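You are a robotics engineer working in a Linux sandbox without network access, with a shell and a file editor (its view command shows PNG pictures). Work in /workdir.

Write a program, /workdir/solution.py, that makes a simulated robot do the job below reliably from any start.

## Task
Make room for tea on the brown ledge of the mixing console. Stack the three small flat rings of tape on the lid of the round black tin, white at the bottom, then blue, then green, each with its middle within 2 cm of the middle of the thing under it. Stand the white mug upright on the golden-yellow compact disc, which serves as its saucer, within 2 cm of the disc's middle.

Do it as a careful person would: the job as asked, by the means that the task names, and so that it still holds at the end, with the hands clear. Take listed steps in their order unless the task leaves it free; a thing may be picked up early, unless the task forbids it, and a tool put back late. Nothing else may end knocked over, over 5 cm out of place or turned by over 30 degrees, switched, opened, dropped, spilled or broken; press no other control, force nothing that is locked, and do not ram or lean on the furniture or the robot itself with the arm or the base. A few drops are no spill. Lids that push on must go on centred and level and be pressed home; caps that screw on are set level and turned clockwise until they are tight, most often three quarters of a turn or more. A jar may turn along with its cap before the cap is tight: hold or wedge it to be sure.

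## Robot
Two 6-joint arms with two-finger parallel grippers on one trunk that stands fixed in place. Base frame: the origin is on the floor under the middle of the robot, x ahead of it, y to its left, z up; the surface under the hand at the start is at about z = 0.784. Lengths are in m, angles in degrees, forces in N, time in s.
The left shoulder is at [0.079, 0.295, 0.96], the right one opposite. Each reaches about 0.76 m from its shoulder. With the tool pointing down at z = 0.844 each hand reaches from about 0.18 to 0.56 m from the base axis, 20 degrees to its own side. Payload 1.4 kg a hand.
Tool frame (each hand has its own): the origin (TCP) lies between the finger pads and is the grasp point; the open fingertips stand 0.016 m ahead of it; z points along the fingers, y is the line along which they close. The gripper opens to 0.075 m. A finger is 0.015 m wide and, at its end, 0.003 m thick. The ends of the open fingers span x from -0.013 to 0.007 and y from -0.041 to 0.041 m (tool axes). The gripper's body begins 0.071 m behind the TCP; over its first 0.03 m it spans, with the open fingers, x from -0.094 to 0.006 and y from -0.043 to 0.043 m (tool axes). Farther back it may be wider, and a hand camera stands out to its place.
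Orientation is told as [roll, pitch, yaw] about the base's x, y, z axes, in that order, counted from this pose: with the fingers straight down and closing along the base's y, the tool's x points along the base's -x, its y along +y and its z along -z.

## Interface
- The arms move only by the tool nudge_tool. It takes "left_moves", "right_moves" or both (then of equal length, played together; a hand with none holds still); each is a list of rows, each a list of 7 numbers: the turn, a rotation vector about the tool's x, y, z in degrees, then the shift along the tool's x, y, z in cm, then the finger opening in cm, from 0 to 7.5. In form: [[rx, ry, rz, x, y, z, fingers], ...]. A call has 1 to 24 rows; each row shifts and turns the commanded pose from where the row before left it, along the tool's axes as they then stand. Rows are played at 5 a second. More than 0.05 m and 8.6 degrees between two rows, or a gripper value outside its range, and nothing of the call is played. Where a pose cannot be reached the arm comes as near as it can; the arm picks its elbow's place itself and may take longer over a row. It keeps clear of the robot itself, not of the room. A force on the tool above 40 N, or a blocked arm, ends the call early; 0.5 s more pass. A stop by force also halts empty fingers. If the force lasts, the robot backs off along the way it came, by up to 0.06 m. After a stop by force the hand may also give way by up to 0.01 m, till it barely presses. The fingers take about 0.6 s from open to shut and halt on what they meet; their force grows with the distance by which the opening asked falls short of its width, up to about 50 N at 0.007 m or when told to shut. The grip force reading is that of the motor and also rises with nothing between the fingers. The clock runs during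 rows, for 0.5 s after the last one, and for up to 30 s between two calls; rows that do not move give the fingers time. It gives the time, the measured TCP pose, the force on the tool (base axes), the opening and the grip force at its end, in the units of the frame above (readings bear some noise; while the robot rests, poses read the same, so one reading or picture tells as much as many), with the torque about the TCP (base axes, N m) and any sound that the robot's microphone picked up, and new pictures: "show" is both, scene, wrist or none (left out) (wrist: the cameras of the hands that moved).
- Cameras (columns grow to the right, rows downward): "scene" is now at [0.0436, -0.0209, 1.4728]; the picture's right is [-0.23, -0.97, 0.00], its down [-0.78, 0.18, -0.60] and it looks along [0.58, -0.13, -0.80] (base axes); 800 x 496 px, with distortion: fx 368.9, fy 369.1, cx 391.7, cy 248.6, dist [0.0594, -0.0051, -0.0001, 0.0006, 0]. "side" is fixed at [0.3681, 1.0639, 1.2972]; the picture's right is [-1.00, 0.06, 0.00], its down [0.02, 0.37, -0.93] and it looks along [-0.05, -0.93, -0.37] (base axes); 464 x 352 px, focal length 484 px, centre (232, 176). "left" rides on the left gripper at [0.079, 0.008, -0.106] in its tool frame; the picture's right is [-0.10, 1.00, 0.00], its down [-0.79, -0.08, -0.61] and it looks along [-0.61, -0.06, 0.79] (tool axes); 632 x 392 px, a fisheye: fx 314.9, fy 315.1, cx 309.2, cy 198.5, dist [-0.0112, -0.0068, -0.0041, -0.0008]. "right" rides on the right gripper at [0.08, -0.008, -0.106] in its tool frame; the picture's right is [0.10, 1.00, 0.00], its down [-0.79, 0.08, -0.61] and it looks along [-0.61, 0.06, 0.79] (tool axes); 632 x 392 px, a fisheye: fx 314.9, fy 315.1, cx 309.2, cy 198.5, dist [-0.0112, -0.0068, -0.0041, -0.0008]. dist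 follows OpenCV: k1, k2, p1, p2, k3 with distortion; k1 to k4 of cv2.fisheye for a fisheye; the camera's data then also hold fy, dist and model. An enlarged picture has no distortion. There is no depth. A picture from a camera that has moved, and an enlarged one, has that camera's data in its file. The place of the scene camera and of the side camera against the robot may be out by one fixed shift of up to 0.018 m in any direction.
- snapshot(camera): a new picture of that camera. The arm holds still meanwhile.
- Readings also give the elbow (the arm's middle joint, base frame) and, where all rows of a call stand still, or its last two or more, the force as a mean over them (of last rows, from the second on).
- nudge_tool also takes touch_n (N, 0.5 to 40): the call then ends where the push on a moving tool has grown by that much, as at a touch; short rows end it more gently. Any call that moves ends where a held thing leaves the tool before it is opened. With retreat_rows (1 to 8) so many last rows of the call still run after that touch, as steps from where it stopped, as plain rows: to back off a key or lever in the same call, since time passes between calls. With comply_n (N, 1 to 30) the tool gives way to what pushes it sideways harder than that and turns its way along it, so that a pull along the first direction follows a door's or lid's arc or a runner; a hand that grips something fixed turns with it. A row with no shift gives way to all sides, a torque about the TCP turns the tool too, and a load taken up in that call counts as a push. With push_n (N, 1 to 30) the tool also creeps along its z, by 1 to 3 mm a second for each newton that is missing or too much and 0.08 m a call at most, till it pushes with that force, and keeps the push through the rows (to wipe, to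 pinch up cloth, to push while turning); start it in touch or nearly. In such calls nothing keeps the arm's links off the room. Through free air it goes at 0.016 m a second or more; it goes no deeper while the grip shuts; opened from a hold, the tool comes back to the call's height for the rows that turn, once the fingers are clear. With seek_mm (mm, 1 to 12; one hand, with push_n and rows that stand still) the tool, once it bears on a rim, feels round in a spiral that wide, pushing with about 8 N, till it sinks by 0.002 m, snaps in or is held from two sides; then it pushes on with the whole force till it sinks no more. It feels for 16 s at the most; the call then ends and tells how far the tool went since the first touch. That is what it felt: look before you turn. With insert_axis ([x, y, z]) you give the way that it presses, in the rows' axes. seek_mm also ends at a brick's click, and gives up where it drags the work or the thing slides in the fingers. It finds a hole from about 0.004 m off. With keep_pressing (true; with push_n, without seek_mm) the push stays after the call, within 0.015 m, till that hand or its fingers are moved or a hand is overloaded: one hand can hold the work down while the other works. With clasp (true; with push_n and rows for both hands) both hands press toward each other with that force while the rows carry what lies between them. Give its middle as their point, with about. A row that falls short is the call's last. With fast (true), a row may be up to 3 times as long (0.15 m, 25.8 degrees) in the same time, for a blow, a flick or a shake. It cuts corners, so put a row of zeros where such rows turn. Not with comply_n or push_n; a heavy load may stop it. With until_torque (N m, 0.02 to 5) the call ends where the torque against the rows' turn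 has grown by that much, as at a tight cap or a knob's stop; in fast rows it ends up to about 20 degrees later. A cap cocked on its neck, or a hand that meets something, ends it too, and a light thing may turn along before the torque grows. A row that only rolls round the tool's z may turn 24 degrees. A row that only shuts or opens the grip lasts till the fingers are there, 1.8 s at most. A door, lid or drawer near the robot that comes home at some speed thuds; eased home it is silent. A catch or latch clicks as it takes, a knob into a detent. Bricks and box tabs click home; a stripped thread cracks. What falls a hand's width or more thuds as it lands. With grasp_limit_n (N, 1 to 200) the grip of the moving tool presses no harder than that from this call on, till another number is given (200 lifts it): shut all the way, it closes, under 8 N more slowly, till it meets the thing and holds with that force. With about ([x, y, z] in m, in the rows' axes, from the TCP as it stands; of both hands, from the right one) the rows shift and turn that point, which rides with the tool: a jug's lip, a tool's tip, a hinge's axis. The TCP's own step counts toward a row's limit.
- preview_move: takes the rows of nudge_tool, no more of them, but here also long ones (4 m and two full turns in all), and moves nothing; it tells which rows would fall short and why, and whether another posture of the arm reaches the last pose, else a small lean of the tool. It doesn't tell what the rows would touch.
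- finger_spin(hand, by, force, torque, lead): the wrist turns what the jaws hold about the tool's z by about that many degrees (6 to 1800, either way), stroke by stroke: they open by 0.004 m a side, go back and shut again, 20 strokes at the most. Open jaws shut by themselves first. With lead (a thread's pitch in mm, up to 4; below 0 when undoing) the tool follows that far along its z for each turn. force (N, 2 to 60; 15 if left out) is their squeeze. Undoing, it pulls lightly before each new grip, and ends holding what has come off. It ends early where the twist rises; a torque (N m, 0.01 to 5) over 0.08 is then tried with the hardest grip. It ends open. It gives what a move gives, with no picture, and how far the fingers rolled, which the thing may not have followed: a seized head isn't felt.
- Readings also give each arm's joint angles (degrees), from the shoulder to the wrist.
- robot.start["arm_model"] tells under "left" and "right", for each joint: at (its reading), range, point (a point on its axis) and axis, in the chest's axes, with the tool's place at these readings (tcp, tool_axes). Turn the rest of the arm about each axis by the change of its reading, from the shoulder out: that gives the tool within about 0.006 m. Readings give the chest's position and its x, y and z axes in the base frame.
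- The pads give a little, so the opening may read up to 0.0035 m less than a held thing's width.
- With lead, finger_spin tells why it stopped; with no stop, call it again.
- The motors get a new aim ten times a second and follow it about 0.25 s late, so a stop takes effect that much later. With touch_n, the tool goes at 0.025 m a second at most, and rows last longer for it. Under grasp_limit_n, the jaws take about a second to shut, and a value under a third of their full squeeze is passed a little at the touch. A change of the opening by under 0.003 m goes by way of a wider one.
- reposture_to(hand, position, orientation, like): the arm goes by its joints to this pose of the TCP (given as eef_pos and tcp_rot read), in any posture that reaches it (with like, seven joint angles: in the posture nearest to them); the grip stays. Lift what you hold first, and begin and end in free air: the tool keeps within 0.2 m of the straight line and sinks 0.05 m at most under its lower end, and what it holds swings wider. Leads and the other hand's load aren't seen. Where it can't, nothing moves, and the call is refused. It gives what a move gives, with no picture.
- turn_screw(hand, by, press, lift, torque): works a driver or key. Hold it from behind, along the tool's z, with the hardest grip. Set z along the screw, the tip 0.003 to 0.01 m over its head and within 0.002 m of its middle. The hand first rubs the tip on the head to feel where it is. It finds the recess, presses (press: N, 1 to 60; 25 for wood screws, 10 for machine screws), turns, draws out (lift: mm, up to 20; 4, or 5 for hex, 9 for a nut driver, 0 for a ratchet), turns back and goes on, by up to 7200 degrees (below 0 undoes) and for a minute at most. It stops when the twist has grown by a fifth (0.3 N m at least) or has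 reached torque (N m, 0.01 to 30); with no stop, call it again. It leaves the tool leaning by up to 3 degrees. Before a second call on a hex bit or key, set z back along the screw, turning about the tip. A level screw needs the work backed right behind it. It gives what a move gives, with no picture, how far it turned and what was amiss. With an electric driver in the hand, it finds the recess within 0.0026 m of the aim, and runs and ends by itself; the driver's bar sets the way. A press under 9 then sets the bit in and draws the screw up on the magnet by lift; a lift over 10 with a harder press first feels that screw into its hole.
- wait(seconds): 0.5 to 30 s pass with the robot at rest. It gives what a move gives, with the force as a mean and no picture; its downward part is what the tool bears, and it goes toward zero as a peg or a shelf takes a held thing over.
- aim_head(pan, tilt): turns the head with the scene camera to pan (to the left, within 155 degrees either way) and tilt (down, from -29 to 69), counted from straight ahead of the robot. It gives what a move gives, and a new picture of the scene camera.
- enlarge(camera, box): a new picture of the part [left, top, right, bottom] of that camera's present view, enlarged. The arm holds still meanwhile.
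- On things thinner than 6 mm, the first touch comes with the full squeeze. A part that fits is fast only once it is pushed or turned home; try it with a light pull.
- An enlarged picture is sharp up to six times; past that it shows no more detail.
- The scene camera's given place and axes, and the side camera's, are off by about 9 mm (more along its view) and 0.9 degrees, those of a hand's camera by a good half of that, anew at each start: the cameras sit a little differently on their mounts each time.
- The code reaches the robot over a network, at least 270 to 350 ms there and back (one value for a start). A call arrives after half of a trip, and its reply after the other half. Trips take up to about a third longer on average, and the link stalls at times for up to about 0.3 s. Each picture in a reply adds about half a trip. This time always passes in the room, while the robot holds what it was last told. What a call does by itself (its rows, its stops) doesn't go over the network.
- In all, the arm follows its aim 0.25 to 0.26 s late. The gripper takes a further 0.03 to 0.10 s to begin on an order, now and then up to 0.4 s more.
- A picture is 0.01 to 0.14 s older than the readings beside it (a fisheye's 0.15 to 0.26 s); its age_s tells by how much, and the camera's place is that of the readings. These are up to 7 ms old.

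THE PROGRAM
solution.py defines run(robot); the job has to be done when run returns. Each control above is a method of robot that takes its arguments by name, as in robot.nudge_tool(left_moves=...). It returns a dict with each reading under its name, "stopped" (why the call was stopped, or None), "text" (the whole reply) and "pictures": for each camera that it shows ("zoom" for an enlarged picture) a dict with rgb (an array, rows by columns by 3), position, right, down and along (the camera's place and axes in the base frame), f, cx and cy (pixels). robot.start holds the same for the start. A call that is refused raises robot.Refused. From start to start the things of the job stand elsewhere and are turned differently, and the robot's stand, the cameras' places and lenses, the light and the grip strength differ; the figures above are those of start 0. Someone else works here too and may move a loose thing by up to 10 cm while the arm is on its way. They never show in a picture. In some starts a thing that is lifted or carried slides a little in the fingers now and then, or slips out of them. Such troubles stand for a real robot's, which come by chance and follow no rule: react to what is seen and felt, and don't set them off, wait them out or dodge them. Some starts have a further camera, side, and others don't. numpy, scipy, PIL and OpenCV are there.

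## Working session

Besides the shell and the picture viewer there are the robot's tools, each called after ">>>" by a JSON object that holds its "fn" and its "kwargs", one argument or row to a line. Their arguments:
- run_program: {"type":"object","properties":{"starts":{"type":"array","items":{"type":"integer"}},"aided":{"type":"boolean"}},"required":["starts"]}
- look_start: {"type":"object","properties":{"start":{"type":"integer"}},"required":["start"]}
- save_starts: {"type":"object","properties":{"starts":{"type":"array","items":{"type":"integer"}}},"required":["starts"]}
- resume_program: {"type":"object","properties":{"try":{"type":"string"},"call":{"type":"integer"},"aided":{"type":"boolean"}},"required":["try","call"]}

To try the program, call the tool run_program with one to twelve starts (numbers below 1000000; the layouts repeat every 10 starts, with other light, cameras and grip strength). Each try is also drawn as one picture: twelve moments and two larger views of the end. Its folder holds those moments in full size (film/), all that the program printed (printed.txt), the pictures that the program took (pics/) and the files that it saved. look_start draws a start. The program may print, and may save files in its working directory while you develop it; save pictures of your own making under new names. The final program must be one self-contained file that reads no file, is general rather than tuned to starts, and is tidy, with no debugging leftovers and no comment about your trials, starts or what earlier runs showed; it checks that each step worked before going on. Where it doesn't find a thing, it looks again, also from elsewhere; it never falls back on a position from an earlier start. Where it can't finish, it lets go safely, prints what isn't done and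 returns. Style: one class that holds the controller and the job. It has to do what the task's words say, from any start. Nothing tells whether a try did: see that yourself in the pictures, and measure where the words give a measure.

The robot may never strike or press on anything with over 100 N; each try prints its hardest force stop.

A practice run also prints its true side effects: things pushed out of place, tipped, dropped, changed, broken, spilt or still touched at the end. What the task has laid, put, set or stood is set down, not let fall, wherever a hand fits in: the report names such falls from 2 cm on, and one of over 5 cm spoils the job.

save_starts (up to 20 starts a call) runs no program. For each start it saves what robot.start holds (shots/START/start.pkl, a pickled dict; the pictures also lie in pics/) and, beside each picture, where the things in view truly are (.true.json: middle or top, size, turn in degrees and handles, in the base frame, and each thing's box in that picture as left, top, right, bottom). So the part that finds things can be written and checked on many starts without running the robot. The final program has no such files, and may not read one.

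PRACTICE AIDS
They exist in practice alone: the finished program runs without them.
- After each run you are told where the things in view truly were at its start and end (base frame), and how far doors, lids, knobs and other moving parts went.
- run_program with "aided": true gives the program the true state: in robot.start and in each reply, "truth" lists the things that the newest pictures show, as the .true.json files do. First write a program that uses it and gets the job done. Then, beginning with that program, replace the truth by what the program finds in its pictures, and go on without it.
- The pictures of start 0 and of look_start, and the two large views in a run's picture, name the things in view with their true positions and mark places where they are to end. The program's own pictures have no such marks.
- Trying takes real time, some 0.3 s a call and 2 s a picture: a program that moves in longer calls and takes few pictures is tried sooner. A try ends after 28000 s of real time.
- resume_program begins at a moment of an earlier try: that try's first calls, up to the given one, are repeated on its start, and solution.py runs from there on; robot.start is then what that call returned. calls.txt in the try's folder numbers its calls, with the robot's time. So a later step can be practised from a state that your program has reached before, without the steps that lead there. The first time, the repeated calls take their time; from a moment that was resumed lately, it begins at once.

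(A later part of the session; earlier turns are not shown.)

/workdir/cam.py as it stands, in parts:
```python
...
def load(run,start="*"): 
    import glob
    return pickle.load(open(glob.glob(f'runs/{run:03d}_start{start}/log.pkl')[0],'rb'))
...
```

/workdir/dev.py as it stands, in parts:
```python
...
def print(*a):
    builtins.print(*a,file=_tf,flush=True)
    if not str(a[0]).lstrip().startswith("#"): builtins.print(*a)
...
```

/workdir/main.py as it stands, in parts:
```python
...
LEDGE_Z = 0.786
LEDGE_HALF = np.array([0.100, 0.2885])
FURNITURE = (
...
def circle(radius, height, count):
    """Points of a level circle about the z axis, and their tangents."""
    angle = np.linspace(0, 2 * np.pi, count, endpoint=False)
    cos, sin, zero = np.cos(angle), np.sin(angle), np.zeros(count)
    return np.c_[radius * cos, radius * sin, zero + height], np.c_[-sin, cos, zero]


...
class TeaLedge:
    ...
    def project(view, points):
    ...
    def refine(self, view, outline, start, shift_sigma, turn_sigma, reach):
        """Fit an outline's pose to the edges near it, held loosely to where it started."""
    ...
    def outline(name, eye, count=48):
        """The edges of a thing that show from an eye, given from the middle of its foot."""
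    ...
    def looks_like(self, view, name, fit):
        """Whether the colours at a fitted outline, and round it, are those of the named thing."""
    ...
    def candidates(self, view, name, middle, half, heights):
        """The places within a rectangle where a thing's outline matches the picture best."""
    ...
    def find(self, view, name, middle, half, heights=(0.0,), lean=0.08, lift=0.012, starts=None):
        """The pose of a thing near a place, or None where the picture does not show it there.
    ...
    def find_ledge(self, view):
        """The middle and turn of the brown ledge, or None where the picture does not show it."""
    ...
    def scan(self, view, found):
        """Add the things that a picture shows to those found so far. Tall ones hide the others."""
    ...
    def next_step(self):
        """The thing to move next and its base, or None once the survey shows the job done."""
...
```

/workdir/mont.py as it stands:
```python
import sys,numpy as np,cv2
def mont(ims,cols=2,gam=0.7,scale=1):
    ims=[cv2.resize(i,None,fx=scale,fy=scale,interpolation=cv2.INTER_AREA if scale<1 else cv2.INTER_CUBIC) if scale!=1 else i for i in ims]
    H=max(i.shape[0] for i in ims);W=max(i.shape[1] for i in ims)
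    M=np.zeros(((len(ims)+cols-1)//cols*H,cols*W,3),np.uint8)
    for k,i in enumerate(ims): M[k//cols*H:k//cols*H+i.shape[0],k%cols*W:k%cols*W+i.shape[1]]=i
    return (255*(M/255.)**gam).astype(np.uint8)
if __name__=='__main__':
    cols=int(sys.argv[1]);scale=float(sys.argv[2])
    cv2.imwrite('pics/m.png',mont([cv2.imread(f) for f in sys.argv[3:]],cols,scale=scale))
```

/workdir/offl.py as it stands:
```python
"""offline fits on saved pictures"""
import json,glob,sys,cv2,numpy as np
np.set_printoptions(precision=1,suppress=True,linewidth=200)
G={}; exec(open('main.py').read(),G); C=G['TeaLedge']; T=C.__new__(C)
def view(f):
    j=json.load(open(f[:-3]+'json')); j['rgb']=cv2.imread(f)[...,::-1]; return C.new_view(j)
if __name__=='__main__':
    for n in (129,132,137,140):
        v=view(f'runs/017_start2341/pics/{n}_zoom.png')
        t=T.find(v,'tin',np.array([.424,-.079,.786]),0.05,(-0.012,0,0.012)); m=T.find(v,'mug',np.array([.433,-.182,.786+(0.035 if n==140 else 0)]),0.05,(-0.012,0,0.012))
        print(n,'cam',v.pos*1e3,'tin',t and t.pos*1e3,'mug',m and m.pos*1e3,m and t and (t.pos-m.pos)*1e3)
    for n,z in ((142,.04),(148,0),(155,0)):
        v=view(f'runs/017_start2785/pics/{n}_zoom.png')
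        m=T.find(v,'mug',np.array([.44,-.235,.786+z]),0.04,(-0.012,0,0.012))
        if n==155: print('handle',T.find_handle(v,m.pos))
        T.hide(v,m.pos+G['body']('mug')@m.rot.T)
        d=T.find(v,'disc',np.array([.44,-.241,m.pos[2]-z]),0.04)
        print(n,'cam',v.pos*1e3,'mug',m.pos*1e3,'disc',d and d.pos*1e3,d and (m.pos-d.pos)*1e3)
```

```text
truly, at the start (base frame, m): splicing tape middle [0.461, 0.235, 0.789], turned -158.0 degrees; drum damper tin middle [0.455, 0.095, 0.802], turned -90.0 degrees; splicing tape middle [0.327, 0.191, 0.789], turned -123.0 degrees; splicing tape middle [0.332, 0.052, 0.789], turned -127.0 degrees; mug middle [0.329, -0.075, 0.833], turned -90.0 degrees; blank disc middle [0.421, -0.155, 0.787], turned -90.0 degrees; number pad key middle [0.336, 0.512, 0.791], slid to -0.0 (shut 0.0, open 0.002); number pad key middle [0.336, 0.53, 0.791], slid to -0.0 (shut 0.0, open 0.002); number pad key middle [0.336, 0.549, 0.791], slid to -0.0 (shut 0.0, open 0.002); number pad key middle [0.355, 0.512, 0.791], slid to -0.0 (shut 0.0, open 0.002); number pad key middle [0.355, 0.53, 0.791], slid to -0.0 (shut 0.0, open 0.002); number pad key middle [0.336, 0.568, 0.791], slid to -0.0 (shut 0.0, open 0.002); number pad key middle [0.355, 0.549, 0.791], slid to -0.0 (shut 0.0, open 0.002); number pad key middle [0.374, 0.512, 0.791], slid to -0.0 (shut 0.0, open 0.002); number pad key middle [0.355, 0.568, 0.791], slid to -0.0 (shut 0.0, open 0.002); number pad key middle [0.374, 0.53, 0.791], slid to -0.0 (shut 0.0, open 0.002)
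truly, at the end (base frame, m): splicing tape middle [0.456, 0.094, 0.821], turned -158.0 degrees; drum damper tin middle [0.455, 0.095, 0.802], turned -90.0 degrees; splicing tape middle [0.458, 0.092, 0.828], turned -128.0 degrees; splicing tape middle [0.456, 0.094, 0.835], turned -62.0 degrees; mug middle [0.417, -0.159, 0.835], turned -114.0 degrees; blank disc middle [0.421, -0.155, 0.787], turned -90.0 degrees; shift button middle [0.31, 0.334, 0.789], slid to -0.0 (shut 0.0, open 0.002); number pad key middle [0.336, 0.512, 0.791], slid to -0.0 (shut 0.0, open 0.002); number pad key middle [0.336, 0.53, 0.791], slid to -0.0 (shut 0.0, open 0.002); number pad key middle [0.355, 0.512, 0.791], slid to -0.0 (shut 0.0, open 0.002); trackpad middle [0.382, 0.422, 0.79], turned -91.0 degrees; number pad key middle [0.336, 0.549, 0.791], slid to -0.0 (shut 0.0, open 0.002); number pad key middle [0.355, 0.53, 0.791], slid to -0.0 (shut 0.0, open 0.002); number pad key middle [0.374, 0.512, 0.791], slid to -0.0 (shut 0.0, open 0.002); number pad key middle [0.336, 0.568, 0.791], slid to -0.0 (shut 0.0, open 0.002); number pad key middle [0.355, 0.549, 0.791], slid to -0.0 (shut 0.0, open 0.002)
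truly, parts that move: number pad key slides from 0 (shut) to 2 (open) mm: -0 at the start, -0 to -0 on the way, -0 at the end; shift button slides from 0 (shut) to 2 (open) mm: -0 at the start, -0 to -0 on the way, -0 at the end; volume controller cut button slides from 0 (shut) to 2 (open) mm: -0 at the start, -0 to -0 on the way, -0 at the end; talkback button slides from 0 (shut) to 2 (open) mm: -0 at the start, -0 to -0 on the way, -0 at the end; volume controller trim knob turns from 0 (shut) to 270 (open) degrees: 162 at the start, 162 to 162 on the way, 162 at the end; mono button slides from 0 (shut) to 2 (open) mm: -0 at the start, -0 to -0 on the way, -0 at the end; dim button slides from 0 (shut) to 2 (open) mm: -0 at the start, -0 to -0 on the way, -0 at the end; loop button slides from 0 (shut) to 2 (open) mm: -0 at the start, -0 to -0 on the way, -0 at the end
Trouble: the white ring is no longer where it was.
Done: the rings are stacked on the tin and the mug stands on the disc.

start 4777: the program ran to its end; ended at 245 s after 122 calls; force stops 0; side effects: none; picture: runs/018_start4777/film.png
truly, at the start (base frame, m): splicing tape middle [0.445, 0.202, 0.789], turned -149.0 degrees; drum damper tin middle [0.505, -0.018, 0.802], turned -144.0 degrees; splicing tape middle [0.421, 0.108, 0.789], turned 63.0 degrees; splicing tape middle [0.368, 0.002, 0.789], turned -27.0 degrees; mug middle [0.394, -0.126, 0.833], turned -90.0 degrees; blank disc middle [0.44, -0.249, 0.787], turned -90.0 degrees; shift button middle [0.36, 0.284, 0.789], slid to -0.0 (shut 0.0, open 0.002); trackpad middle [0.432, 0.372, 0.79], turned -91.0 degrees; volume controller cut button middle [0.591, 0.239, 0.828], slid to -0.0 (shut 0.0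, open 0.002); laptop middle [0.585, -0.385, 0.944], turned -137.0 degrees; volume controller trim knob middle [0.631, 0.239, 0.841], turned to 162.0 degrees (shut 0.0, open 270.0); volume controller middle [0.624, 0.239, 0.818], turned -90.0 degrees; mono button middle [0.559, 0.34, 0.792], slid to -0.0 (shut 0.0, open 0.002); number pad key middle [0.386, 0.462, 0.791], slid to -0.0 (shut 0.0, open 0.002); number pad key middle [0.405, 0.462, 0.791], slid to -0.0 (shut 0.0, open 0.002); number pad key middle [0.424, 0.462, 0.791], slid to -0.0 (shut 0.0, open 0.002)
truly, at the end (base frame, m): splicing tape middle [0.507, -0.02, 0.821], turned -171.0 degrees; drum damper tin middle [0.505, -0.018, 0.802], turned -144.0 degrees; splicing tape middle [0.505, -0.02, 0.828], turned 58.0 degrees; splicing tape middle [0.504, -0.019, 0.835], turned -30.0 degrees; mug middle [0.441, -0.257, 0.835], turned -114.0 degrees; blank disc middle [0.44, -0.249, 0.787], turned -90.0 degrees; number pad key middle [0.386, 0.462, 0.791], slid to -0.0 (shut 0.0, open 0.002); number pad key middle [0.386, 0.48, 0.791], slid to -0.0 (shut 0.0, open 0.002); number pad key middle [0.386, 0.499, 0.791], slid to -0.0 (shut 0.0, open 0.002); number pad key middle [0.405, 0.462, 0.791], slid to -0.0 (shut 0.0, open 0.002); number pad key middle [0.386, 0.518, 0.791], slid to -0.0 (shut 0.0, open 0.002); number pad key middle [0.405, 0.48, 0.791], slid to -0.0 (shut 0.0, open 0.002); shift button middle [0.36, 0.284, 0.789], slid to -0.0 (shut 0.0, open 0.002); number pad key middle [0.405, 0.499, 0.791], slid to -0.0 (shut 0.0, open 0.002); east key middle [0.386, 0.544, 0.791], slid to -0.0 (shut 0.0, open 0.002); number pad key middle [0.405, 0.518, 0.791], slid to -0.0 (shut 0.0, open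 0.002)
truly, parts that move: shift button slides from 0 (shut) to 2 (open) mm: -0 at the start, -0 to -0 on the way, -0 at the end; volume controller cut button slides from 0 (shut) to 2 (open) mm: -0 at the start, -0 to -0 on the way, -0 at the end; volume controller trim knob turns from 0 (shut) to 270 (open) degrees: 162 at the start, 162 to 162 on the way, 162 at the end; mono button slides from 0 (shut) to 2 (open) mm: -0 at the start, -0 to -0 on the way, -0 at the end; number pad key slides from 0 (shut) to 2 (open) mm: -0 at the start, -0 to -0 on the way, -0 at the end; east key slides from 0 (shut) to 2 (open) mm: -0 at the start, -0 to -0 on the way, -0 at the end; talkback button slides from 0 (shut) to 2 (open) mm: -0 at the start, -0 to -0 on the way, -0 at the end; dim button slides from 0 (shut) to 2 (open) mm: -0 at the start, -0 to -0 on the way, -0 at the end
Done: the rings are stacked on the tin and the mug stands on the disc.

start 4888: the program ran to its end; ended at 238 s after 121 calls; force stops 0; side effects: none; picture: runs/018_start4888/film.png
truly, at the start (base frame, m): splicing tape middle [0.497, 0.261, 0.789], turned -163.0 degrees; drum damper tin middle [0.504, 0.095, 0.802], turned -90.0 degrees; splicing tape middle [0.42, 0.222, 0.789], turned -167.0 degrees; splicing tape middle [0.39, 0.089, 0.789], turned -96.0 degrees; mug middle [0.447, -0.113, 0.833], turned -90.0 degrees; blank disc middle [0.406, -0.215, 0.787], turned 114.0 degrees; number pad key middle [0.386, 0.512, 0.791], slid to -0.0 (shut 0.0, open 0.002); number pad key middle [0.386, 0.53, 0.791], slid to -0.0 (shut 0.0, open 0.002); number pad key middle [0.386, 0.549, 0.791], slid to -0.0 (shut 0.0, open 0.002); number pad key middle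 [0.405, 0.512, 0.791], slid to -0.0 (shut 0.0, open 0.002); number pad key middle [0.386, 0.568, 0.791], slid to -0.0 (shut 0.0, open 0.002); number pad key middle [0.405, 0.53, 0.791], slid to -0.0 (shut 0.0, open 0.002); number pad key middle [0.405, 0.549, 0.791], slid to -0.0 (shut 0.0, open 0.002); number pad key middle [0.424, 0.512, 0.791], slid to -0.0 (shut 0.0, open 0.002); east key middle [0.386, 0.594, 0.791], slid to -0.0 (shut 0.0, open 0.002); number pad key middle [0.405, 0.568, 0.791], slid to -0.0 (shut 0.0, open 0.002)
truly, at the end (base frame, m): splicing tape middle [0.504, 0.094, 0.821], turned 168.0 degrees; drum damper tin middle [0.503, 0.095, 0.802], turned -90.0 degrees; splicing tape middle [0.504, 0.094, 0.828], turned -179.0 degrees; splicing tape middle [0.505, 0.093, 0.835], turned -89.0 degrees; mug middle [0.405, -0.22, 0.835], turned -106.0 degrees; blank disc middle [0.406, -0.215, 0.787], turned 114.0 degrees; shift button middle [0.36, 0.334, 0.789], slid to -0.0 (shut 0.0, open 0.002); number pad key middle [0.386, 0.512, 0.791], slid to -0.0 (shut 0.0, open 0.002); number pad key middle [0.386, 0.53, 0.791], slid to -0.0 (shut 0.0, open 0.002); number pad key middle [0.405, 0.512, 0.791], slid to -0.0 (shut 0.0, open 0.002); number pad key middle [0.386, 0.549, 0.791], slid to -0.0 (shut 0.0, open 0.002); trackpad middle [0.432, 0.422, 0.79], turned -91.0 degrees; number pad key middle [0.405, 0.53, 0.791], slid to -0.0 (shut 0.0, open 0.002); number pad key middle [0.386, 0.568, 0.791], slid to -0.0 (shut 0.0, open 0.002); number pad key middle [0.424, 0.512, 0.791], slid to -0.0 (shut 0.0, open 0.002); number pad key middle [0.405, 0.549, 0.791], slid to -0.0 (shut 0.0, open 0.002)
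truly, parts that move: number pad key slides from 0 (shut) to 2 (open) mm: -0 at the start, -0 to -0 on the way, -0 at the end; east key slides from 0 (shut) to 2 (open) mm: -0 at the start, -0 to -0 on the way, -0 at the end; shift button slides from 0 (shut) to 2 (open) mm: -0 at the start, -0 to -0 on the way, -0 at the end; volume controller cut button slides from 0 (shut) to 2 (open) mm: -0 at the start, -0 to -0 on the way, -0 at the end; talkback button slides from 0 (shut) to 2 (open) mm: -0 at the start, -0 to -0 on the way, -0 at the end; volume controller trim knob turns from 0 (shut) to 270 (open) degrees: 162 at the start, 162 to 162 on the way, 162 at the end; mono button slides from 0 (shut) to 2 (open) mm: -0 at the start, -0 to -0 on the way, -0 at the end; dim button slides from 0 (shut) to 2 (open) mm: -0 at the start, -0 to -0 on the way, -0 at the end
Done: the rings are stacked on the tin and the mug stands on the disc.

start 4999: the program ran to its end; ended at 248 s after 123 calls; force stops 0; side effects: none; picture: runs/018_start4999/film.png
truly, at the start (base frame, m): splicing tape middle [0.525, 0.224, 0.789], turned 150.0 degrees; drum damper tin middle [0.532, 0.09, 0.801], turned 15.0 degrees; splicing tape middle [0.411, 0.189, 0.79], turned 172.0 degrees; splicing tape middle [0.427, 0.054, 0.789], turned 177.0 degrees; mug middle [0.43, -0.052, 0.833], turned -90.0 degrees; blank disc middle [0.47, -0.183, 0.787], turned 87.0 degrees; number pad key middle [0.436, 0.48, 0.791], slid to -0.0 (shut 0.0, open 0.002); number pad key middle [0.436, 0.499, 0.791], slid to -0.0 (shut 0.0, open 0.002); number pad key middle [0.436, 0.462, 0.791], slid to -0.0 (shut 0.0, open 0.002); number pad key middle [0.436, 0.518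, 0.791], slid to -0.0 (shut 0.0, open 0.002); east key middle [0.436, 0.544, 0.791], slid to -0.0 (shut 0.0, open 0.002); south key middle [0.436, 0.563, 0.791], slid to -0.0 (shut 0.0, open 0.002); number pad key middle [0.455, 0.48, 0.791], slid to -0.0 (shut 0.0, open 0.002); number pad key middle [0.455, 0.499, 0.791], slid to -0.0 (shut 0.0, open 0.002); number pad key middle [0.455, 0.462, 0.791], slid to -0.0 (shut 0.0, open 0.002); number pad key middle [0.455, 0.518, 0.791], slid to -0.0 (shut 0.0, open 0.002)
truly, at the end (base frame, m): splicing tape middle [0.532, 0.087, 0.819], turned 124.0 degrees; drum damper tin middle [0.532, 0.09, 0.801], turned 15.0 degrees; splicing tape middle [0.534, 0.091, 0.826], turned 145.0 degrees; splicing tape middle [0.53, 0.091, 0.833], turned -144.0 degrees; mug middle [0.469, -0.193, 0.835], turned -111.0 degrees; blank disc middle [0.47, -0.183, 0.787], turned 87.0 degrees; number pad key middle [0.436, 0.462, 0.791], slid to -0.0 (shut 0.0, open 0.002); number pad key middle [0.436, 0.48, 0.791], slid to -0.0 (shut 0.0, open 0.002); number pad key middle [0.436, 0.499, 0.791], slid to -0.0 (shut 0.0, open 0.002); number pad key middle [0.436, 0.518, 0.791], slid to -0.0 (shut 0.0, open 0.002); number pad key middle [0.455, 0.462, 0.791], slid to -0.0 (shut 0.0, open 0.002); number pad key middle [0.455, 0.48, 0.791], slid to -0.0 (shut 0.0, open 0.002); east key middle [0.436, 0.544, 0.791], slid to -0.0 (shut 0.0, open 0.002); shift button middle [0.41, 0.284, 0.789], slid to -0.0 (shut 0.0, open 0.002); number pad key middle [0.455, 0.499, 0.791], slid to -0.0 (shut 0.0, open 0.002); number pad key middle [0.455, 0.518, 0.791], slid to -0.0 (shut 0.0, open 0.002)
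truly, parts that move: number pad key slides from 0 (shut) to 2 (open) mm: -0 at the start, -0 to -0 on the way, -0 at the end; east key slides from 0 (shut) to 2 (open) mm: -0 at the start, -0 to -0 on the way, -0 at the end; south key slides from 0 (shut) to 2 (open) mm: -0 at the start, -0 to -0 on the way, -0 at the end; shift button slides from 0 (shut) to 2 (open) mm: -0 at the start, -0 to -0 on the way, -0 at the end; volume controller cut button slides from 0 (shut) to 2 (open) mm: -0 at the start, -0 to -0 on the way, -0 at the end; talkback button slides from 0 (shut) to 2 (open) mm: -0 at the start, -0 to -0 on the way, -0 at the end; mono button slides from 0 (shut) to 2 (open) mm: -0 at the start, -0 to -0 on the way, -0 at the end; volume controller trim knob turns from 0 (shut) to 270 (open) degrees: 162 at the start, 162 to 162 on the way, 162 at the end
Done: the rings are stacked on the tin and the mug stands on the disc.

start 5001: the program ran to its end; ended at 246 s after 126 calls; force stops 0; side effects: none; picture: runs/018_start5001/film.png
truly, at the start (base frame, m): splicing tape middle [0.395, 0.127, 0.789], turned 119.0 degrees; drum damper tin middle [0.424, -0.079, 0.801], turned 90.0 degrees; splicing tape middle [0.349, 0.031, 0.789], turned 19.0 degrees; splicing tape middle [0.317, -0.094, 0.789], turned 11.0 degrees; mug middle [0.433, -0.198, 0.833], turned -90.0 degrees; blank disc middle [0.39, -0.309, 0.787], turned -90.0 degrees; number pad key middle [0.336, 0.412, 0.791], slid to -0.0 (shut 0.0, open 0.002); number pad key middle [0.336, 0.43, 0.791], slid to -0.0 (shut 0.0, open 0.002); number pad key middle [0.336, 0.449, 0.791], slid to -0.0 (shut 0.0, open 0.002); number pad key middle [0.355, 0.412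, 0.791], slid to -0.0 (shut 0.0, open 0.002); number pad key middle [0.355, 0.43, 0.791], slid to -0.0 (shut 0.0, open 0.002); number pad key middle [0.336, 0.468, 0.791], slid to -0.0 (shut 0.0, open 0.002); number pad key middle [0.355, 0.449, 0.791], slid to -0.0 (shut 0.0, open 0.002); number pad key middle [0.374, 0.412, 0.791], slid to -0.0 (shut 0.0, open 0.002); number pad key middle [0.374, 0.43, 0.791], slid to -0.0 (shut 0.0, open 0.002); number pad key middle [0.355, 0.468, 0.791], slid to -0.0 (shut 0.0, open 0.002)
truly, at the end (base frame, m): splicing tape middle [0.425, -0.08, 0.819], turned 80.0 degrees; drum damper tin middle [0.424, -0.079, 0.801], turned 90.0 degrees; splicing tape middle [0.427, -0.081, 0.826], turned 5.0 degrees; splicing tape middle [0.425, -0.076, 0.833], turned 63.0 degrees; mug middle [0.393, -0.317, 0.835], turned -91.0 degrees; blank disc middle [0.39, -0.309, 0.787], turned -90.0 degrees; number pad key middle [0.336, 0.43, 0.791], slid to -0.0 (shut 0.0, open 0.002); number pad key middle [0.336, 0.412, 0.791], slid to -0.0 (shut 0.0, open 0.002); number pad key middle [0.336, 0.449, 0.791], slid to -0.0 (shut 0.0, open 0.002); number pad key middle [0.336, 0.468, 0.791], slid to -0.0 (shut 0.0, open 0.002); east key middle [0.336, 0.494, 0.791], slid to -0.0 (shut 0.0, open 0.002); number pad key middle [0.355, 0.43, 0.791], slid to -0.0 (shut 0.0, open 0.002); number pad key middle [0.355, 0.412, 0.791], slid to -0.0 (shut 0.0, open 0.002); number pad key middle [0.355, 0.449, 0.791], slid to -0.0 (shut 0.0, open 0.002); number pad key middle [0.355, 0.468, 0.791], slid to -0.0 (shut 0.0, open 0.002); south key middle [0.336, 0.513, 0.791], slid to -0.0 (shut 0.0, open 0.002)
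truly, parts that move: number pad key slides from 0 (shut) to 2 (open) mm: -0 at the start, -0 to -0 on the way, -0 at the end; east key slides from 0 (shut) to 2 (open) mm: -0 at the start, -0 to -0 on the way, -0 at the end; south key slides from 0 (shut) to 2 (open) mm: -0 at the start, -0 to -0 on the way, -0 at the end; shift button slides from 0 (shut) to 2 (open) mm: -0 at the start, -0 to -0 on the way, -0 at the end; volume controller cut button slides from 0 (shut) to 2 (open) mm: -0 at the start, -0 to -0 on the way, -0 at the end; talkback button slides from 0 (shut) to 2 (open) mm: -0 at the start, -0 to -0 on the way, -0 at the end; mono button slides from 0 (shut) to 2 (open) mm: -0 at the start, -0 to -0 on the way, -0 at the end; volume controller trim knob turns from 0 (shut) to 270 (open) degrees: 162 at the start, 162 to 162 on the way, 162 at the end
Done: the rings are stacked on the tin and the mug stands on the disc.

start 5104: the program ran to its end; ended at 251 s after 124 calls; force stops 0; side effects: none; picture: runs/018_start5104/film.png
truly, at the start (base frame, m): splicing tape middle [0.424, 0.228, 0.789], turned -179.0 degrees; drum damper tin middle [0.427, 0.03, 0.801], turned 90.0 degrees; splicing tape middle [0.355, 0.141, 0.789], turned 22.0 degrees; splicing tape middle [0.333, 0.023, 0.789], turned -5.0 degrees; mug middle [0.42, -0.118, 0.833], turned -90.0 degrees; blank disc middle [0.379, -0.263, 0.787], turned -168.0 degrees; number pad key middle [0.336, 0.462, 0.791], slid to -0.0 (shut 0.0, open 0.002); number pad key middle [0.336, 0.48, 0.791], slid to -0.0 (shut 0.0, open 0.002); number pad key middle [0.336, 0.499, 0.791], slid to -0.0 (shut 0.0, open 0.002); number pad key middle [0.336, 0.518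, 0.791], slid to -0.0 (shut 0.0, open 0.002); number pad key middle [0.355, 0.462, 0.791], slid to -0.0 (shut 0.0, open 0.002); number pad key middle [0.355, 0.48, 0.791], slid to -0.0 (shut 0.0, open 0.002); number pad key middle [0.355, 0.499, 0.791], slid to -0.0 (shut 0.0, open 0.002); number pad key middle [0.355, 0.518, 0.791], slid to -0.0 (shut 0.0, open 0.002); east key middle [0.336, 0.544, 0.791], slid to -0.0 (shut 0.0, open 0.002); number pad key middle [0.374, 0.462, 0.791], slid to -0.0 (shut 0.0, open 0.002)
truly, at the end (base frame, m): splicing tape middle [0.428, 0.029, 0.819], turned -150.0 degrees; drum damper tin middle [0.427, 0.03, 0.801], turned 90.0 degrees; splicing tape middle [0.429, 0.03, 0.826], turned 15.0 degrees; splicing tape middle [0.428, 0.031, 0.833], turned 8.0 degrees; mug middle [0.377, -0.273, 0.835], turned -106.0 degrees; blank disc middle [0.379, -0.263, 0.787], turned -168.0 degrees; number pad key middle [0.336, 0.462, 0.791], slid to -0.0 (shut 0.0, open 0.002); number pad key middle [0.336, 0.48, 0.791], slid to -0.0 (shut 0.0, open 0.002); number pad key middle [0.336, 0.499, 0.791], slid to -0.0 (shut 0.0, open 0.002); number pad key middle [0.355, 0.462, 0.791], slid to -0.0 (shut 0.0, open 0.002); number pad key middle [0.336, 0.518, 0.791], slid to -0.0 (shut 0.0, open 0.002); number pad key middle [0.355, 0.48, 0.791], slid to -0.0 (shut 0.0, open 0.002); number pad key middle [0.355, 0.499, 0.791], slid to -0.0 (shut 0.0, open 0.002); number pad key middle [0.374, 0.462, 0.791], slid to -0.0 (shut 0.0, open 0.002); number pad key middle [0.355, 0.518, 0.791], slid to -0.0 (shut 0.0, open 0.002); east key middle [0.336, 0.544, 0.791], slid to -0.0 (shut 0.0, open 0.002)
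truly, parts that move: number pad key slides from 0 (shut) to 2 (open) mm: -0 at the start, -0 to -0 on the way, -0 at the end; east key slides from 0 (shut) to 2 (open) mm: -0 at the start, -0 to -0 on the way, -0 at the end; shift button slides from 0 (shut) to 2 (open) mm: -0 at the start, -0 to -0 on the way, -0 at the end; volume controller cut button slides from 0 (shut) to 2 (open) mm: -0 at the start, -0 to -0 on the way, -0 at the end; mono button slides from 0 (shut) to 2 (open) mm: -0 at the start, -0 to -0 on the way, -0 at the end; talkback button slides from 0 (shut) to 2 (open) mm: -0 at the start, -0 to -0 on the way, -0 at the end; loop button slides from 0 (shut) to 2 (open) mm: -0 at the start, -0 to -0 on the way, -0 at the end; dim button slides from 0 (shut) to 2 (open) mm: -0 at the start, -0 to -0 on the way, -0 at the end
Done: the rings are stacked on the tin and the mug stands on the disc.
```

```bash
cd /workdir && cut -c1-150 runs/018_start4555/calls.txt | tail -48; ls runs/018_start4555/pics | grep png | tail -22 | tr '\n' ' '; echo; cut -c1-60 runs/018_start4111/calls.txt | awk '{print $0}' | sed -n 1,75p
```

```text
107 213.0 s nudge_tool
108 214.0 s nudge_tool
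109 215.4 s nudge_tool
110 217.8 s nudge_tool
111 221.2 s nudge_tool
112 221.6 s enlarge
113 226.2 s aim_head
114 226.7 s enlarge
115 232.5 s nudge_tool
116 235.1 s nudge_tool
117 235.4 s snapshot
118 240.3 s nudge_tool
119 246.4 s nudge_tool
120 249.0 s nudge_tool
121 249.3 s snapshot
122 252.1 s nudge_tool
123 255.9 s nudge_tool
124 261.6 s nudge_tool
125 264.0 s nudge_tool
126 264.3 s snapshot
127 268.1 s nudge_tool
128 273.9 s nudge_tool
129 276.3 s nudge_tool
130 276.6 s snapshot
131 279.2 s nudge_tool
132 282.8 s nudge_tool
133 286.3 s aim_head
134 286.8 s enlarge
135 291.7 s aim_head
136 292.2 s enlarge
137 298.7 s nudge_tool
138 301.3 s nudge_tool
139 301.6 s snapshot
140 306.6 s nudge_tool
141 313.0 s nudge_tool
142 315.6 s nudge_tool
143 315.9 s snapshot
144 318.7 s nudge_tool
145 322.5 s nudge_tool
146 328.9 s nudge_tool
147 331.3 s nudge_tool
148 331.6 s snapshot
149 335.4 s nudge_tool
150 341.7 s nudge_tool
151 344.1 s nudge_tool
152 344.4 s snapshot
153 347.0 s nudge_tool
154 350.6 s nudge_tool
109_zoom.png 116_zoom.png 120_zoom.png 121_right.png 123_zoom.png 128_zoom.png 131_zoom.png 139_zoom.png 140_scene.png 141_zoom.png 144_left.png 149_right.png 155_left.png 160_right.png 163_scene.png 164_zoom.png 165_scene.png 166_zoom.png 169_left.png 174_right.png 180_left.png 184_right.png 
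1 2.7 s nudge_tool
2 4.9 s nudge_tool
3 8.3 s nudge_tool
4 9.7 s aim_head
5 14.6 s enlarge
6 23.6 s nudge_tool
7 23.9 s enlarge
8 25.5 s snapshot
9 27.7 s nudge_tool
10 31.5 s nudge_tool
11 31.8 s enlarge
12 41.0 s nudge_tool
13 41.4 s enlarge
14 45.2 s nudge_tool
15 45.5 s enlarge
16 47.4 s nudge_tool
17 49.0 s nudge_tool
18 50.8 s nudge_tool
19 52.3 s nudge_tool
20 52.6 s enlarge
21 55.5 s nudge_tool
22 57.4 s nudge_tool
23 57.7 s enlarge
24 60.5 s nudge_tool
25 64.5 s nudge_tool
26 64.8 s enlarge
27 67.2 s nudge_tool
28 67.5 s enlarge
29 69.7 s nudge_tool
30 71.3 s nudge_tool
31 72.8 s nudge_tool
32 74.7 s nudge_tool
33 76.2 s nudge_tool
34 76.6 s enlarge
35 78.8 s nudge_tool
36 80.9 s nudge_tool
37 82.5 s nudge_tool
38 85.8 s nudge_tool
39 90.5 s nudge_tool
40 90.8 s enlarge
41 100.0 s nudge_tool
42 100.3 s enlarge
43 101.4 s snapshot
44 104.0 s nudge_tool
45 108.4 s nudge_tool
46 108.7 s enlarge
47 117.6 s nudge_tool
48 118.1 s enlarge
49 121.7 s nudge_tool
50 122.0 s enlarge
51 123.9 s nudge_tool
52 125.6 s nudge_tool
53 127.6 s nudge_tool
54 129.0 s nudge_tool
55 129.5 s enlarge
56 132.2 s nudge_tool
57 134.0 s nudge_tool
58 134.3 s enlarge
59 137.3 s nudge_tool
60 140.4 s nudge_tool
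61 140.7 s enlarge
62 142.9 s nudge_tool
63 143.2 s enlarge
64 145.4 s nudge_tool
65 147.3 s nudge_tool
66 149.3 s nudge_tool
67 150.8 s nudge_tool
68 151.0 s enlarge
69 153.6 s nudge_tool
70 155.7 s nudge_tool
71 157.3 s nudge_tool
72 160.6 s nudge_tool
73 165.2 s nudge_tool
74 165.6 s enlarge
75 174.2 s nudge_tool
```

View /workdir/runs/018_start4555/film.png

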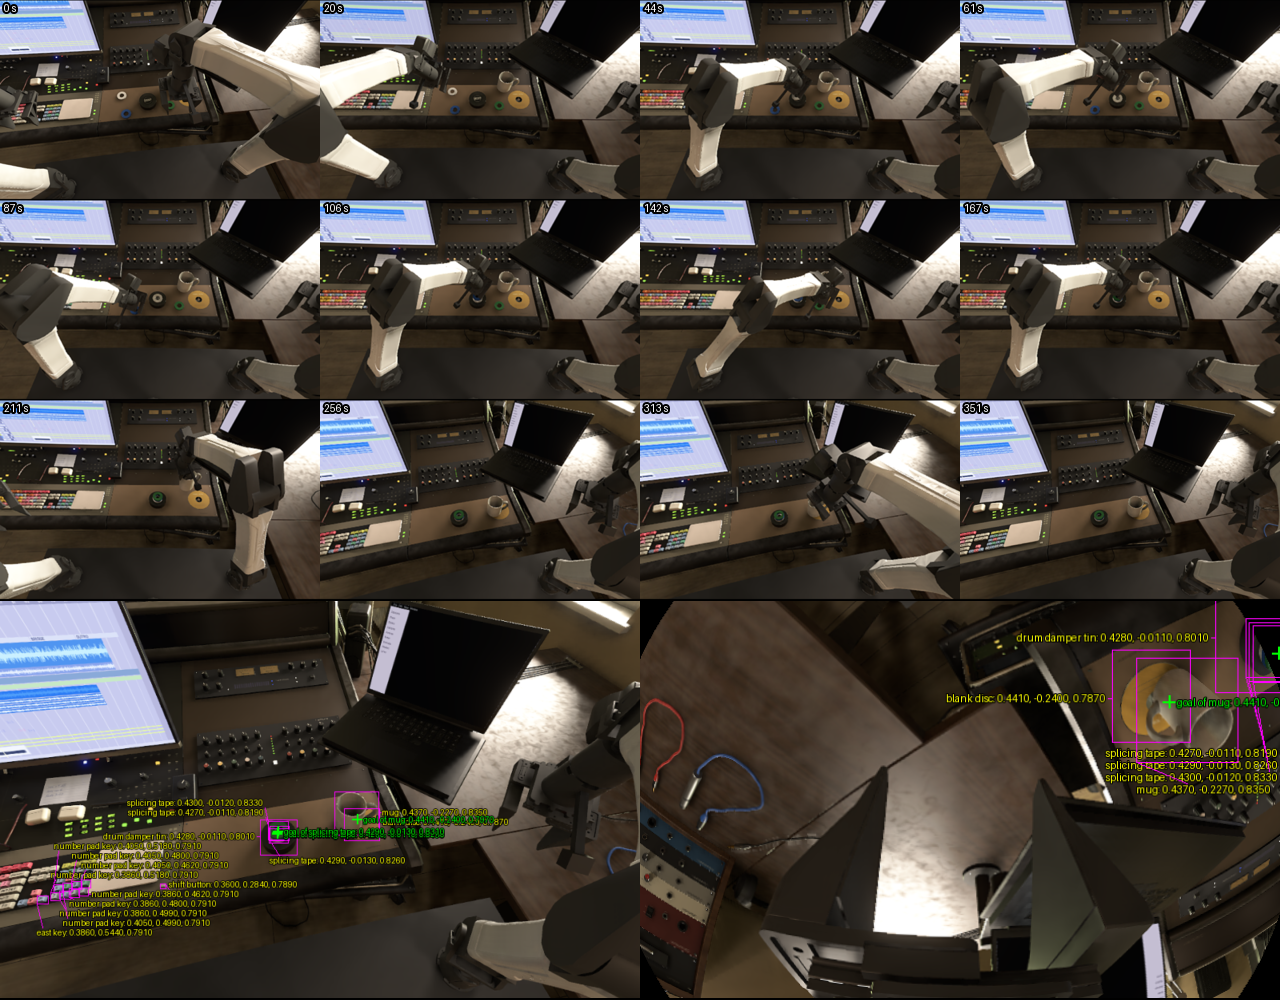

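```bash
cd /workdir && cat > t_d.py <<'EOF'
from offl import *
from mont import mont
from types import SimpleNamespace as NS
ims=[]
for n in (139,141):
    f=f'runs/018_start4555/pics/{n}_zoom.png'; v=view(f); T.stack=list(G['RINGS']); T.handle=-90.
    T.ledge=NS(pos=np.array([.45,-.0,.786])); fo={}
    v2=view(f); m=T.find(v2,'mug',T.ledge.pos,G['LEDGE_HALF']+[.06,.05],lean=0.03)
    T.scan(v,fo); print(n,{k:x*1e3 for k,x in fo.items()},T.handle)
    st=T.candidates(v,'disc',T.ledge.pos,G['LEDGE_HALF']+[.06,.05],(0.,))
    print(st[:12]*1e3)
    im=cv2.imread(f); im[v.free==0]//=2; im=cv2.resize(im,None,fx=2,fy=2,interpolation=cv2.INTER_CUBIC)
    for s in list(st[:7])+[np.array([.441,-.24,.786])+(fo['tin']-[.428,-.011,.786])]:
        fit=T.refine(v,lambda eye:T.outline('disc',eye),s,(.012,.012,.012),(.03,.03,1e-4),.003)
        print('  ',fit.pos*1e3,round(fit.quality,2),round(fit.seen,2),T.looks_like(v,'disc',fit))
    for u in T.project(v,fit.pos+T.outline('disc',v.pos)[0]): cv2.circle(im,(int(u[0]*2+1),int(u[1]*2+1)),2,(0,0,255),-1)
    u=(T.project(v,fit.pos+[0,0,.02])*2).astype(int)
    im=cv2.copyMakeBorder(im,250,250,250,250,0); ims.append(im[u[1]+50:u[1]+450,u[0]:u[0]+500])
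cv2.imwrite('pics/m.png',mont(ims,2,gam=0.8))
EOF
python t_d.py; sed -n 76,400p runs/018_start4111/calls.txt | awk '{printf "%s:%s ",$1,substr($4,1,3)}'; cat runs/018_start4111/printed.txt
```

```text
139 {'mug': array([ 433.4, -203.9,  786. ]), 'tin': array([421.2,  -3.2, 786. ]), 'green': array([423.8,  -4.3, 830. ]), 'white': array([416.1,  -3.9, 816. ])} -100.0
[[ 311.   315.5  786. ]
 [ 587.   -35.5  786. ]
 [ 590.  -302.5  786. ]
 [ 290.  -260.5  786. ]
 [ 590.   153.5  786. ]
 [ 434.    -5.5  786. ]
 [ 605.   270.5  786. ]
 [ 593.    60.5  786. ]
 [ 428.   318.5  786. ]
 [ 590.  -170.5  786. ]
 [ 590.   111.5  786. ]
 [ 590.   -95.5  786. ]]
   [309.6 315.5 787.5] 0.18 0.72 False
   [590.  -35.3 783.6] 0.12 1.0 False
   [ 588.3 -304.3  787.8] 0.17 1.0 False
   [ 292.2 -260.4  781.4] 0.17 1.0 False
   [590.  154.1 788.3] 0.15 1.0 False
   [436.5  -5.9 782.6] 0.14 0.58 False
   [602.2 272.3 786.9] 0.12 1.0 False
   [ 432.9 -232.3  787. ] 0.72 0.3 True
141 {'mug': array([ 432.6, -202.9,  786. ]), 'tin': array([420.9,  -2.6, 786. ]), 'green': array([423.4,  -3.7, 830. ])} -100.0
[[ 590.   141.5  786. ]
 [ 590.  -278.5  786. ]
 [ 587.   153.5  786. ]
 [ 590.    87.5  786. ]
 [ 602.  -272.5  786. ]
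 [ 587.  -293.5  786. ]
 [ 425.   318.5  786. ]
 [ 587.   -71.5  786. ]
 [ 593.   -38.5  786. ]
 [ 428.     0.5  786. ]
 [ 587.    99.5  786. ]
 [ 293.  -263.5  786. ]]
   [591.7 142.1 784.9] 0.13 1.0 False
   [ 588.7 -276.2  788. ] 0.16 0.92 False
   [590.1 156.1 784.2] 0.17 1.0 False
   [590.4  86.  787.3] 0.11 1.0 False
   [ 600.7 -272.7  787. ] 0.09 1.0 False
   [ 588.4 -295.7  784.8] 0.16 1.0 False
   [421.5 315.2 794.5] 0.2 0.78 False
   [ 432.4 -231.6  786.1] 0.71 0.3 True
76:nud 77:enl 78:sna 79:nud 80:enl 81:nud 82:nud 83:nud 84:nud 85:enl 86:nud 87:nud 88:enl 89:nud 90:nud 91:enl 92:nud 93:enl 94:nud 95:nud 96:nud 97:nud 98:enl 99:nud 100:nud 101:nud 102:nud 103:nud 104:enl 105:nud 106:enl 107:sna 108:nud 109:enl 110:nud 111:nud 112:nud 113:nud 114:nud 115:nud 116:nud 117:enl 118:nud 119:enl 120:nud 121:enl 122:nud 123:nud 124:enl 125:nud 126:nud 127:nud 128:nud 129:nud 130:nud 131:nud 132:nud 133:nud 134:nud 135:nud 136:nud 137:nud 138:enl 139:nud 140:enl 141:sna 142:nud 143:enl 144:nud 145:nud 146:nud 147:nud 148:enl 149:nud 150:nud 151:enl 152:nud 153:nud 154:enl 155:nud 156:enl 157:nud 158:nud 159:nud 160:nud 161:nud 162:enl 163:nud 164:nud 165:nud 166:nud 167:nud 168:enl 169:nud 170:nud 171:enl 172:sna 173:nud 174:enl 175:nud 176:nud 177:nud 178:enl 179:nud 180:nud 181:enl 182:nud 183:nud 184:enl 185:nud 186:enl 187:nud 188:nud 189:nud 190:nud 191:nud 192:enl 193:nud 194:nud 195:nud 196:nud 197:nud 198:enl 199:nud 200:enl 201:sna 202:nud 203:enl 204:nud 205:nud 206:nud 207:nud 208:nud 209:nud 210:enl 211:nud 212:enl 213:nud 214:nud 215:nud 216:enl 217:nud 218:nud 219:enl 220:nud 221:nud 222:nud 223:nud 224:nud 225:nud 226:nud 227:nud 228:nud 229:nud 230:nud 231:nud 232:enl 233:nud 234:enl 235:sna 236:nud 237:enl 238:nud 239:nud 240:nud 241:nud 242:enl 243:nud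 244:nud 245:enl 246:nud 247:nud 248:enl 249:nud 250:enl 251:nud 252:nud 253:nud 254:nud 255:nud 256:enl 257:nud 258:nud 259:nud 260:nud 261:nud 262:enl 263:nud 264:enl 265:sna 266:nud 267:enl 268:nud 269:nud 270:nud 271:nud 272:nud 273:nud 274:nud 275:enl 276:nud 277:enl 278:nud 279:nud 280:nud 281:enl 282:nud 283:nud 284:enl 285:nud 286:nud 287:nud 288:nud 289:nud 290:nud 291:nud 292:nud 293:nud 294:nud 295:nud 296:nud 297:nud 298:enl 299:nud 300:enl 301:sna 302:nud 303:enl 304:nud 305:nud 306:nud 307:nud 308:enl 309:nud 310:nud 311:enl 312:nud 313:nud 314:enl 315:nud 316:enl 317:nud 318:nud 319:nud 320:nud 321:enl 322:nud 323:nud 324:nud 325:nud 326:nud 327:enl 328:nud 329:enl 330:sna 331:nud 332:enl 333:nud 334:nud 335:nud 336:nud 337:nud 338:nud 339:enl 340:nud 341:enl 342:nud 343:enl 344:nud 345:nud 346:enl 347:nud 348:nud 349:nud 350:nud 351:nud 352:nud 353:nud 354:nud 355:nud 356:nud 357:nud 358:nud 359:nud 360:enl 361:nud 362:enl 363:sna 364:nud 365:enl 366:nud 367:nud 368:nud 369:nud 370:enl 371:nud 372:nud 373:enl 374:nud 375:nud 376:enl 377:nud 378:enl 379:nud 380:nud 381:nud 382:nud 383:nud 384:enl 385:nud 386:nud 387:nud 388:nud 389:nud 390:enl Trouble: things round the white ring may have been moved.
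Trouble: things round the blue ring may have been moved.
Done: the rings are stacked on the tin and the mug stands on the disc.
```

View /workdir/pics/m.png

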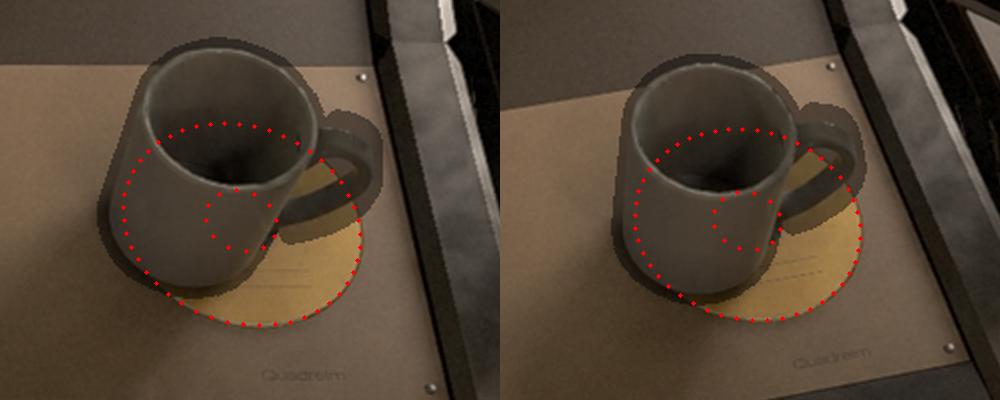

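```bash
cd /workdir && cat > t_s.py <<'EOF'
from offl import *
from mont import mont
from types import SimpleNamespace as NS
d=sys.argv[1]
zs=[f for f in sorted(glob.glob(d+'/pics/*_zoom.png')) if json.load(open(f[:-3]+'json'))['position'][2]>1.3]
T.ledge=T.find_ledge(view(sorted(glob.glob(d+'/pics/*_scene.png'))[1])); T.handle=None; T.stack=[]
R=G['RINGS']; ims=[]
for f in zs:
    v=view(f); fo={}; T.scan(v,fo)
    on=[n for n in R if n in fo and fo[n][2]>.806]
    st=[n for n in T.stack if n in on or n not in fo]; st+=[n for n in on if n not in st]
    T.stack=st; T.places=fo; step=T.next_step()
    print(f[-12:],st,{k:(fo[k]-fo['tin'])*1e3 for k in R if k in fo},step)
    if step and step[0] in R:
        T.stack=[r for r in st if r!=step[0]]+([step[0]] if step[1]=='tin' else [])
    u=T.project(v,fo['tin']+[0,0,.02]).astype(int); im=cv2.imread(f)
    ims.append(cv2.resize(im[u[1]-70:u[1]+70,u[0]-80:u[0]+80],None,fx=1.6,fy=1.6,interpolation=cv2.INTER_CUBIC))
cv2.imwrite('pics/m.png',mont(ims,5,gam=0.8))
EOF
python t_s.py runs/018_start4111
```

```text
006_zoom.png [] {'white': array([-29.1, 204.3,   0. ]), 'blue': array([-74.5, 109.6,   0. ]), 'green': array([-106.5,  -14.6,    0. ])} ('white', 'tin')
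014_zoom.png [] {'white': array([-29.1, 204.3,   0. ]), 'blue': array([-74.5, 109.6,   0. ]), 'green': array([-106.6,  -14.6,    0. ])} ('white', 'tin')
052_zoom.png ['white'] {'white': array([-0.2, -0.3, 30. ]), 'blue': array([-74.5, 109.6,   0. ]), 'green': array([-106.5,  -14.6,    0. ])} ('blue', 'tin')
060_zoom.png ['white'] {'white': array([-0.3, -0.2, 30. ]), 'blue': array([-74.5, 109.6,   0. ]), 'green': array([-106.5,  -14.6,    0. ])} ('blue', 'tin')
094_zoom.png ['white', 'blue'] {'blue': array([-1.2,  1. , 37. ]), 'green': array([-106.5,  -14.6,    0. ])} ('green', 'tin')
130_zoom.png ['white', 'blue', 'green'] {'blue': array([-8.9,  1.9, 37. ]), 'green': array([ 0.2,  2. , 44. ])} ('green', 'spot')
168_zoom.png ['white', 'blue'] {'blue': array([-3.3,  3.3, 37. ]), 'green': array([-80.1,  72.7,   0. ])} ('green', 'tin')
201_zoom.png ['white', 'blue', 'green'] {'blue': array([-8.7,  2.1, 37. ]), 'green': array([ 0.2,  2.2, 44. ])} ('mug', 'disc')
234_zoom.png ['white', 'blue', 'green'] {'blue': array([-8.8,  2.2, 37. ]), 'green': array([ 0.3,  2.2, 44. ])} ('green', 'spot')
271_zoom.png ['white', 'blue'] {'blue': array([-3.,  3., 37.]), 'green': array([-81.9,  73.2,   0. ])} ('green', 'tin')
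303_zoom.png ['white', 'blue', 'green'] {'blue': array([-8.9,  2.3, 37. ]), 'green': array([ 0.2,  2.2, 44. ])} ('green', 'spot')
341_zoom.png ['white', 'blue'] {'blue': array([-3.1,  2.8, 37. ]), 'green': array([-80.4,  71.6,   0. ])} ('green', 'tin')
372_zoom.png ['white', 'blue', 'green'] {'blue': array([-8.9,  2.5, 37. ]), 'green': array([ 0.8,  2.1, 44. ])} ('green', 'spot')
406_zoom.png ['white', 'blue'] {'blue': array([-3. ,  2.9, 37. ]), 'green': array([-80.9,  73.6,   0. ])} ('green', 'tin')
438_zoom.png ['white', 'blue', 'green'] {'green': array([ 2.3, -0.6, 44. ])} None
```

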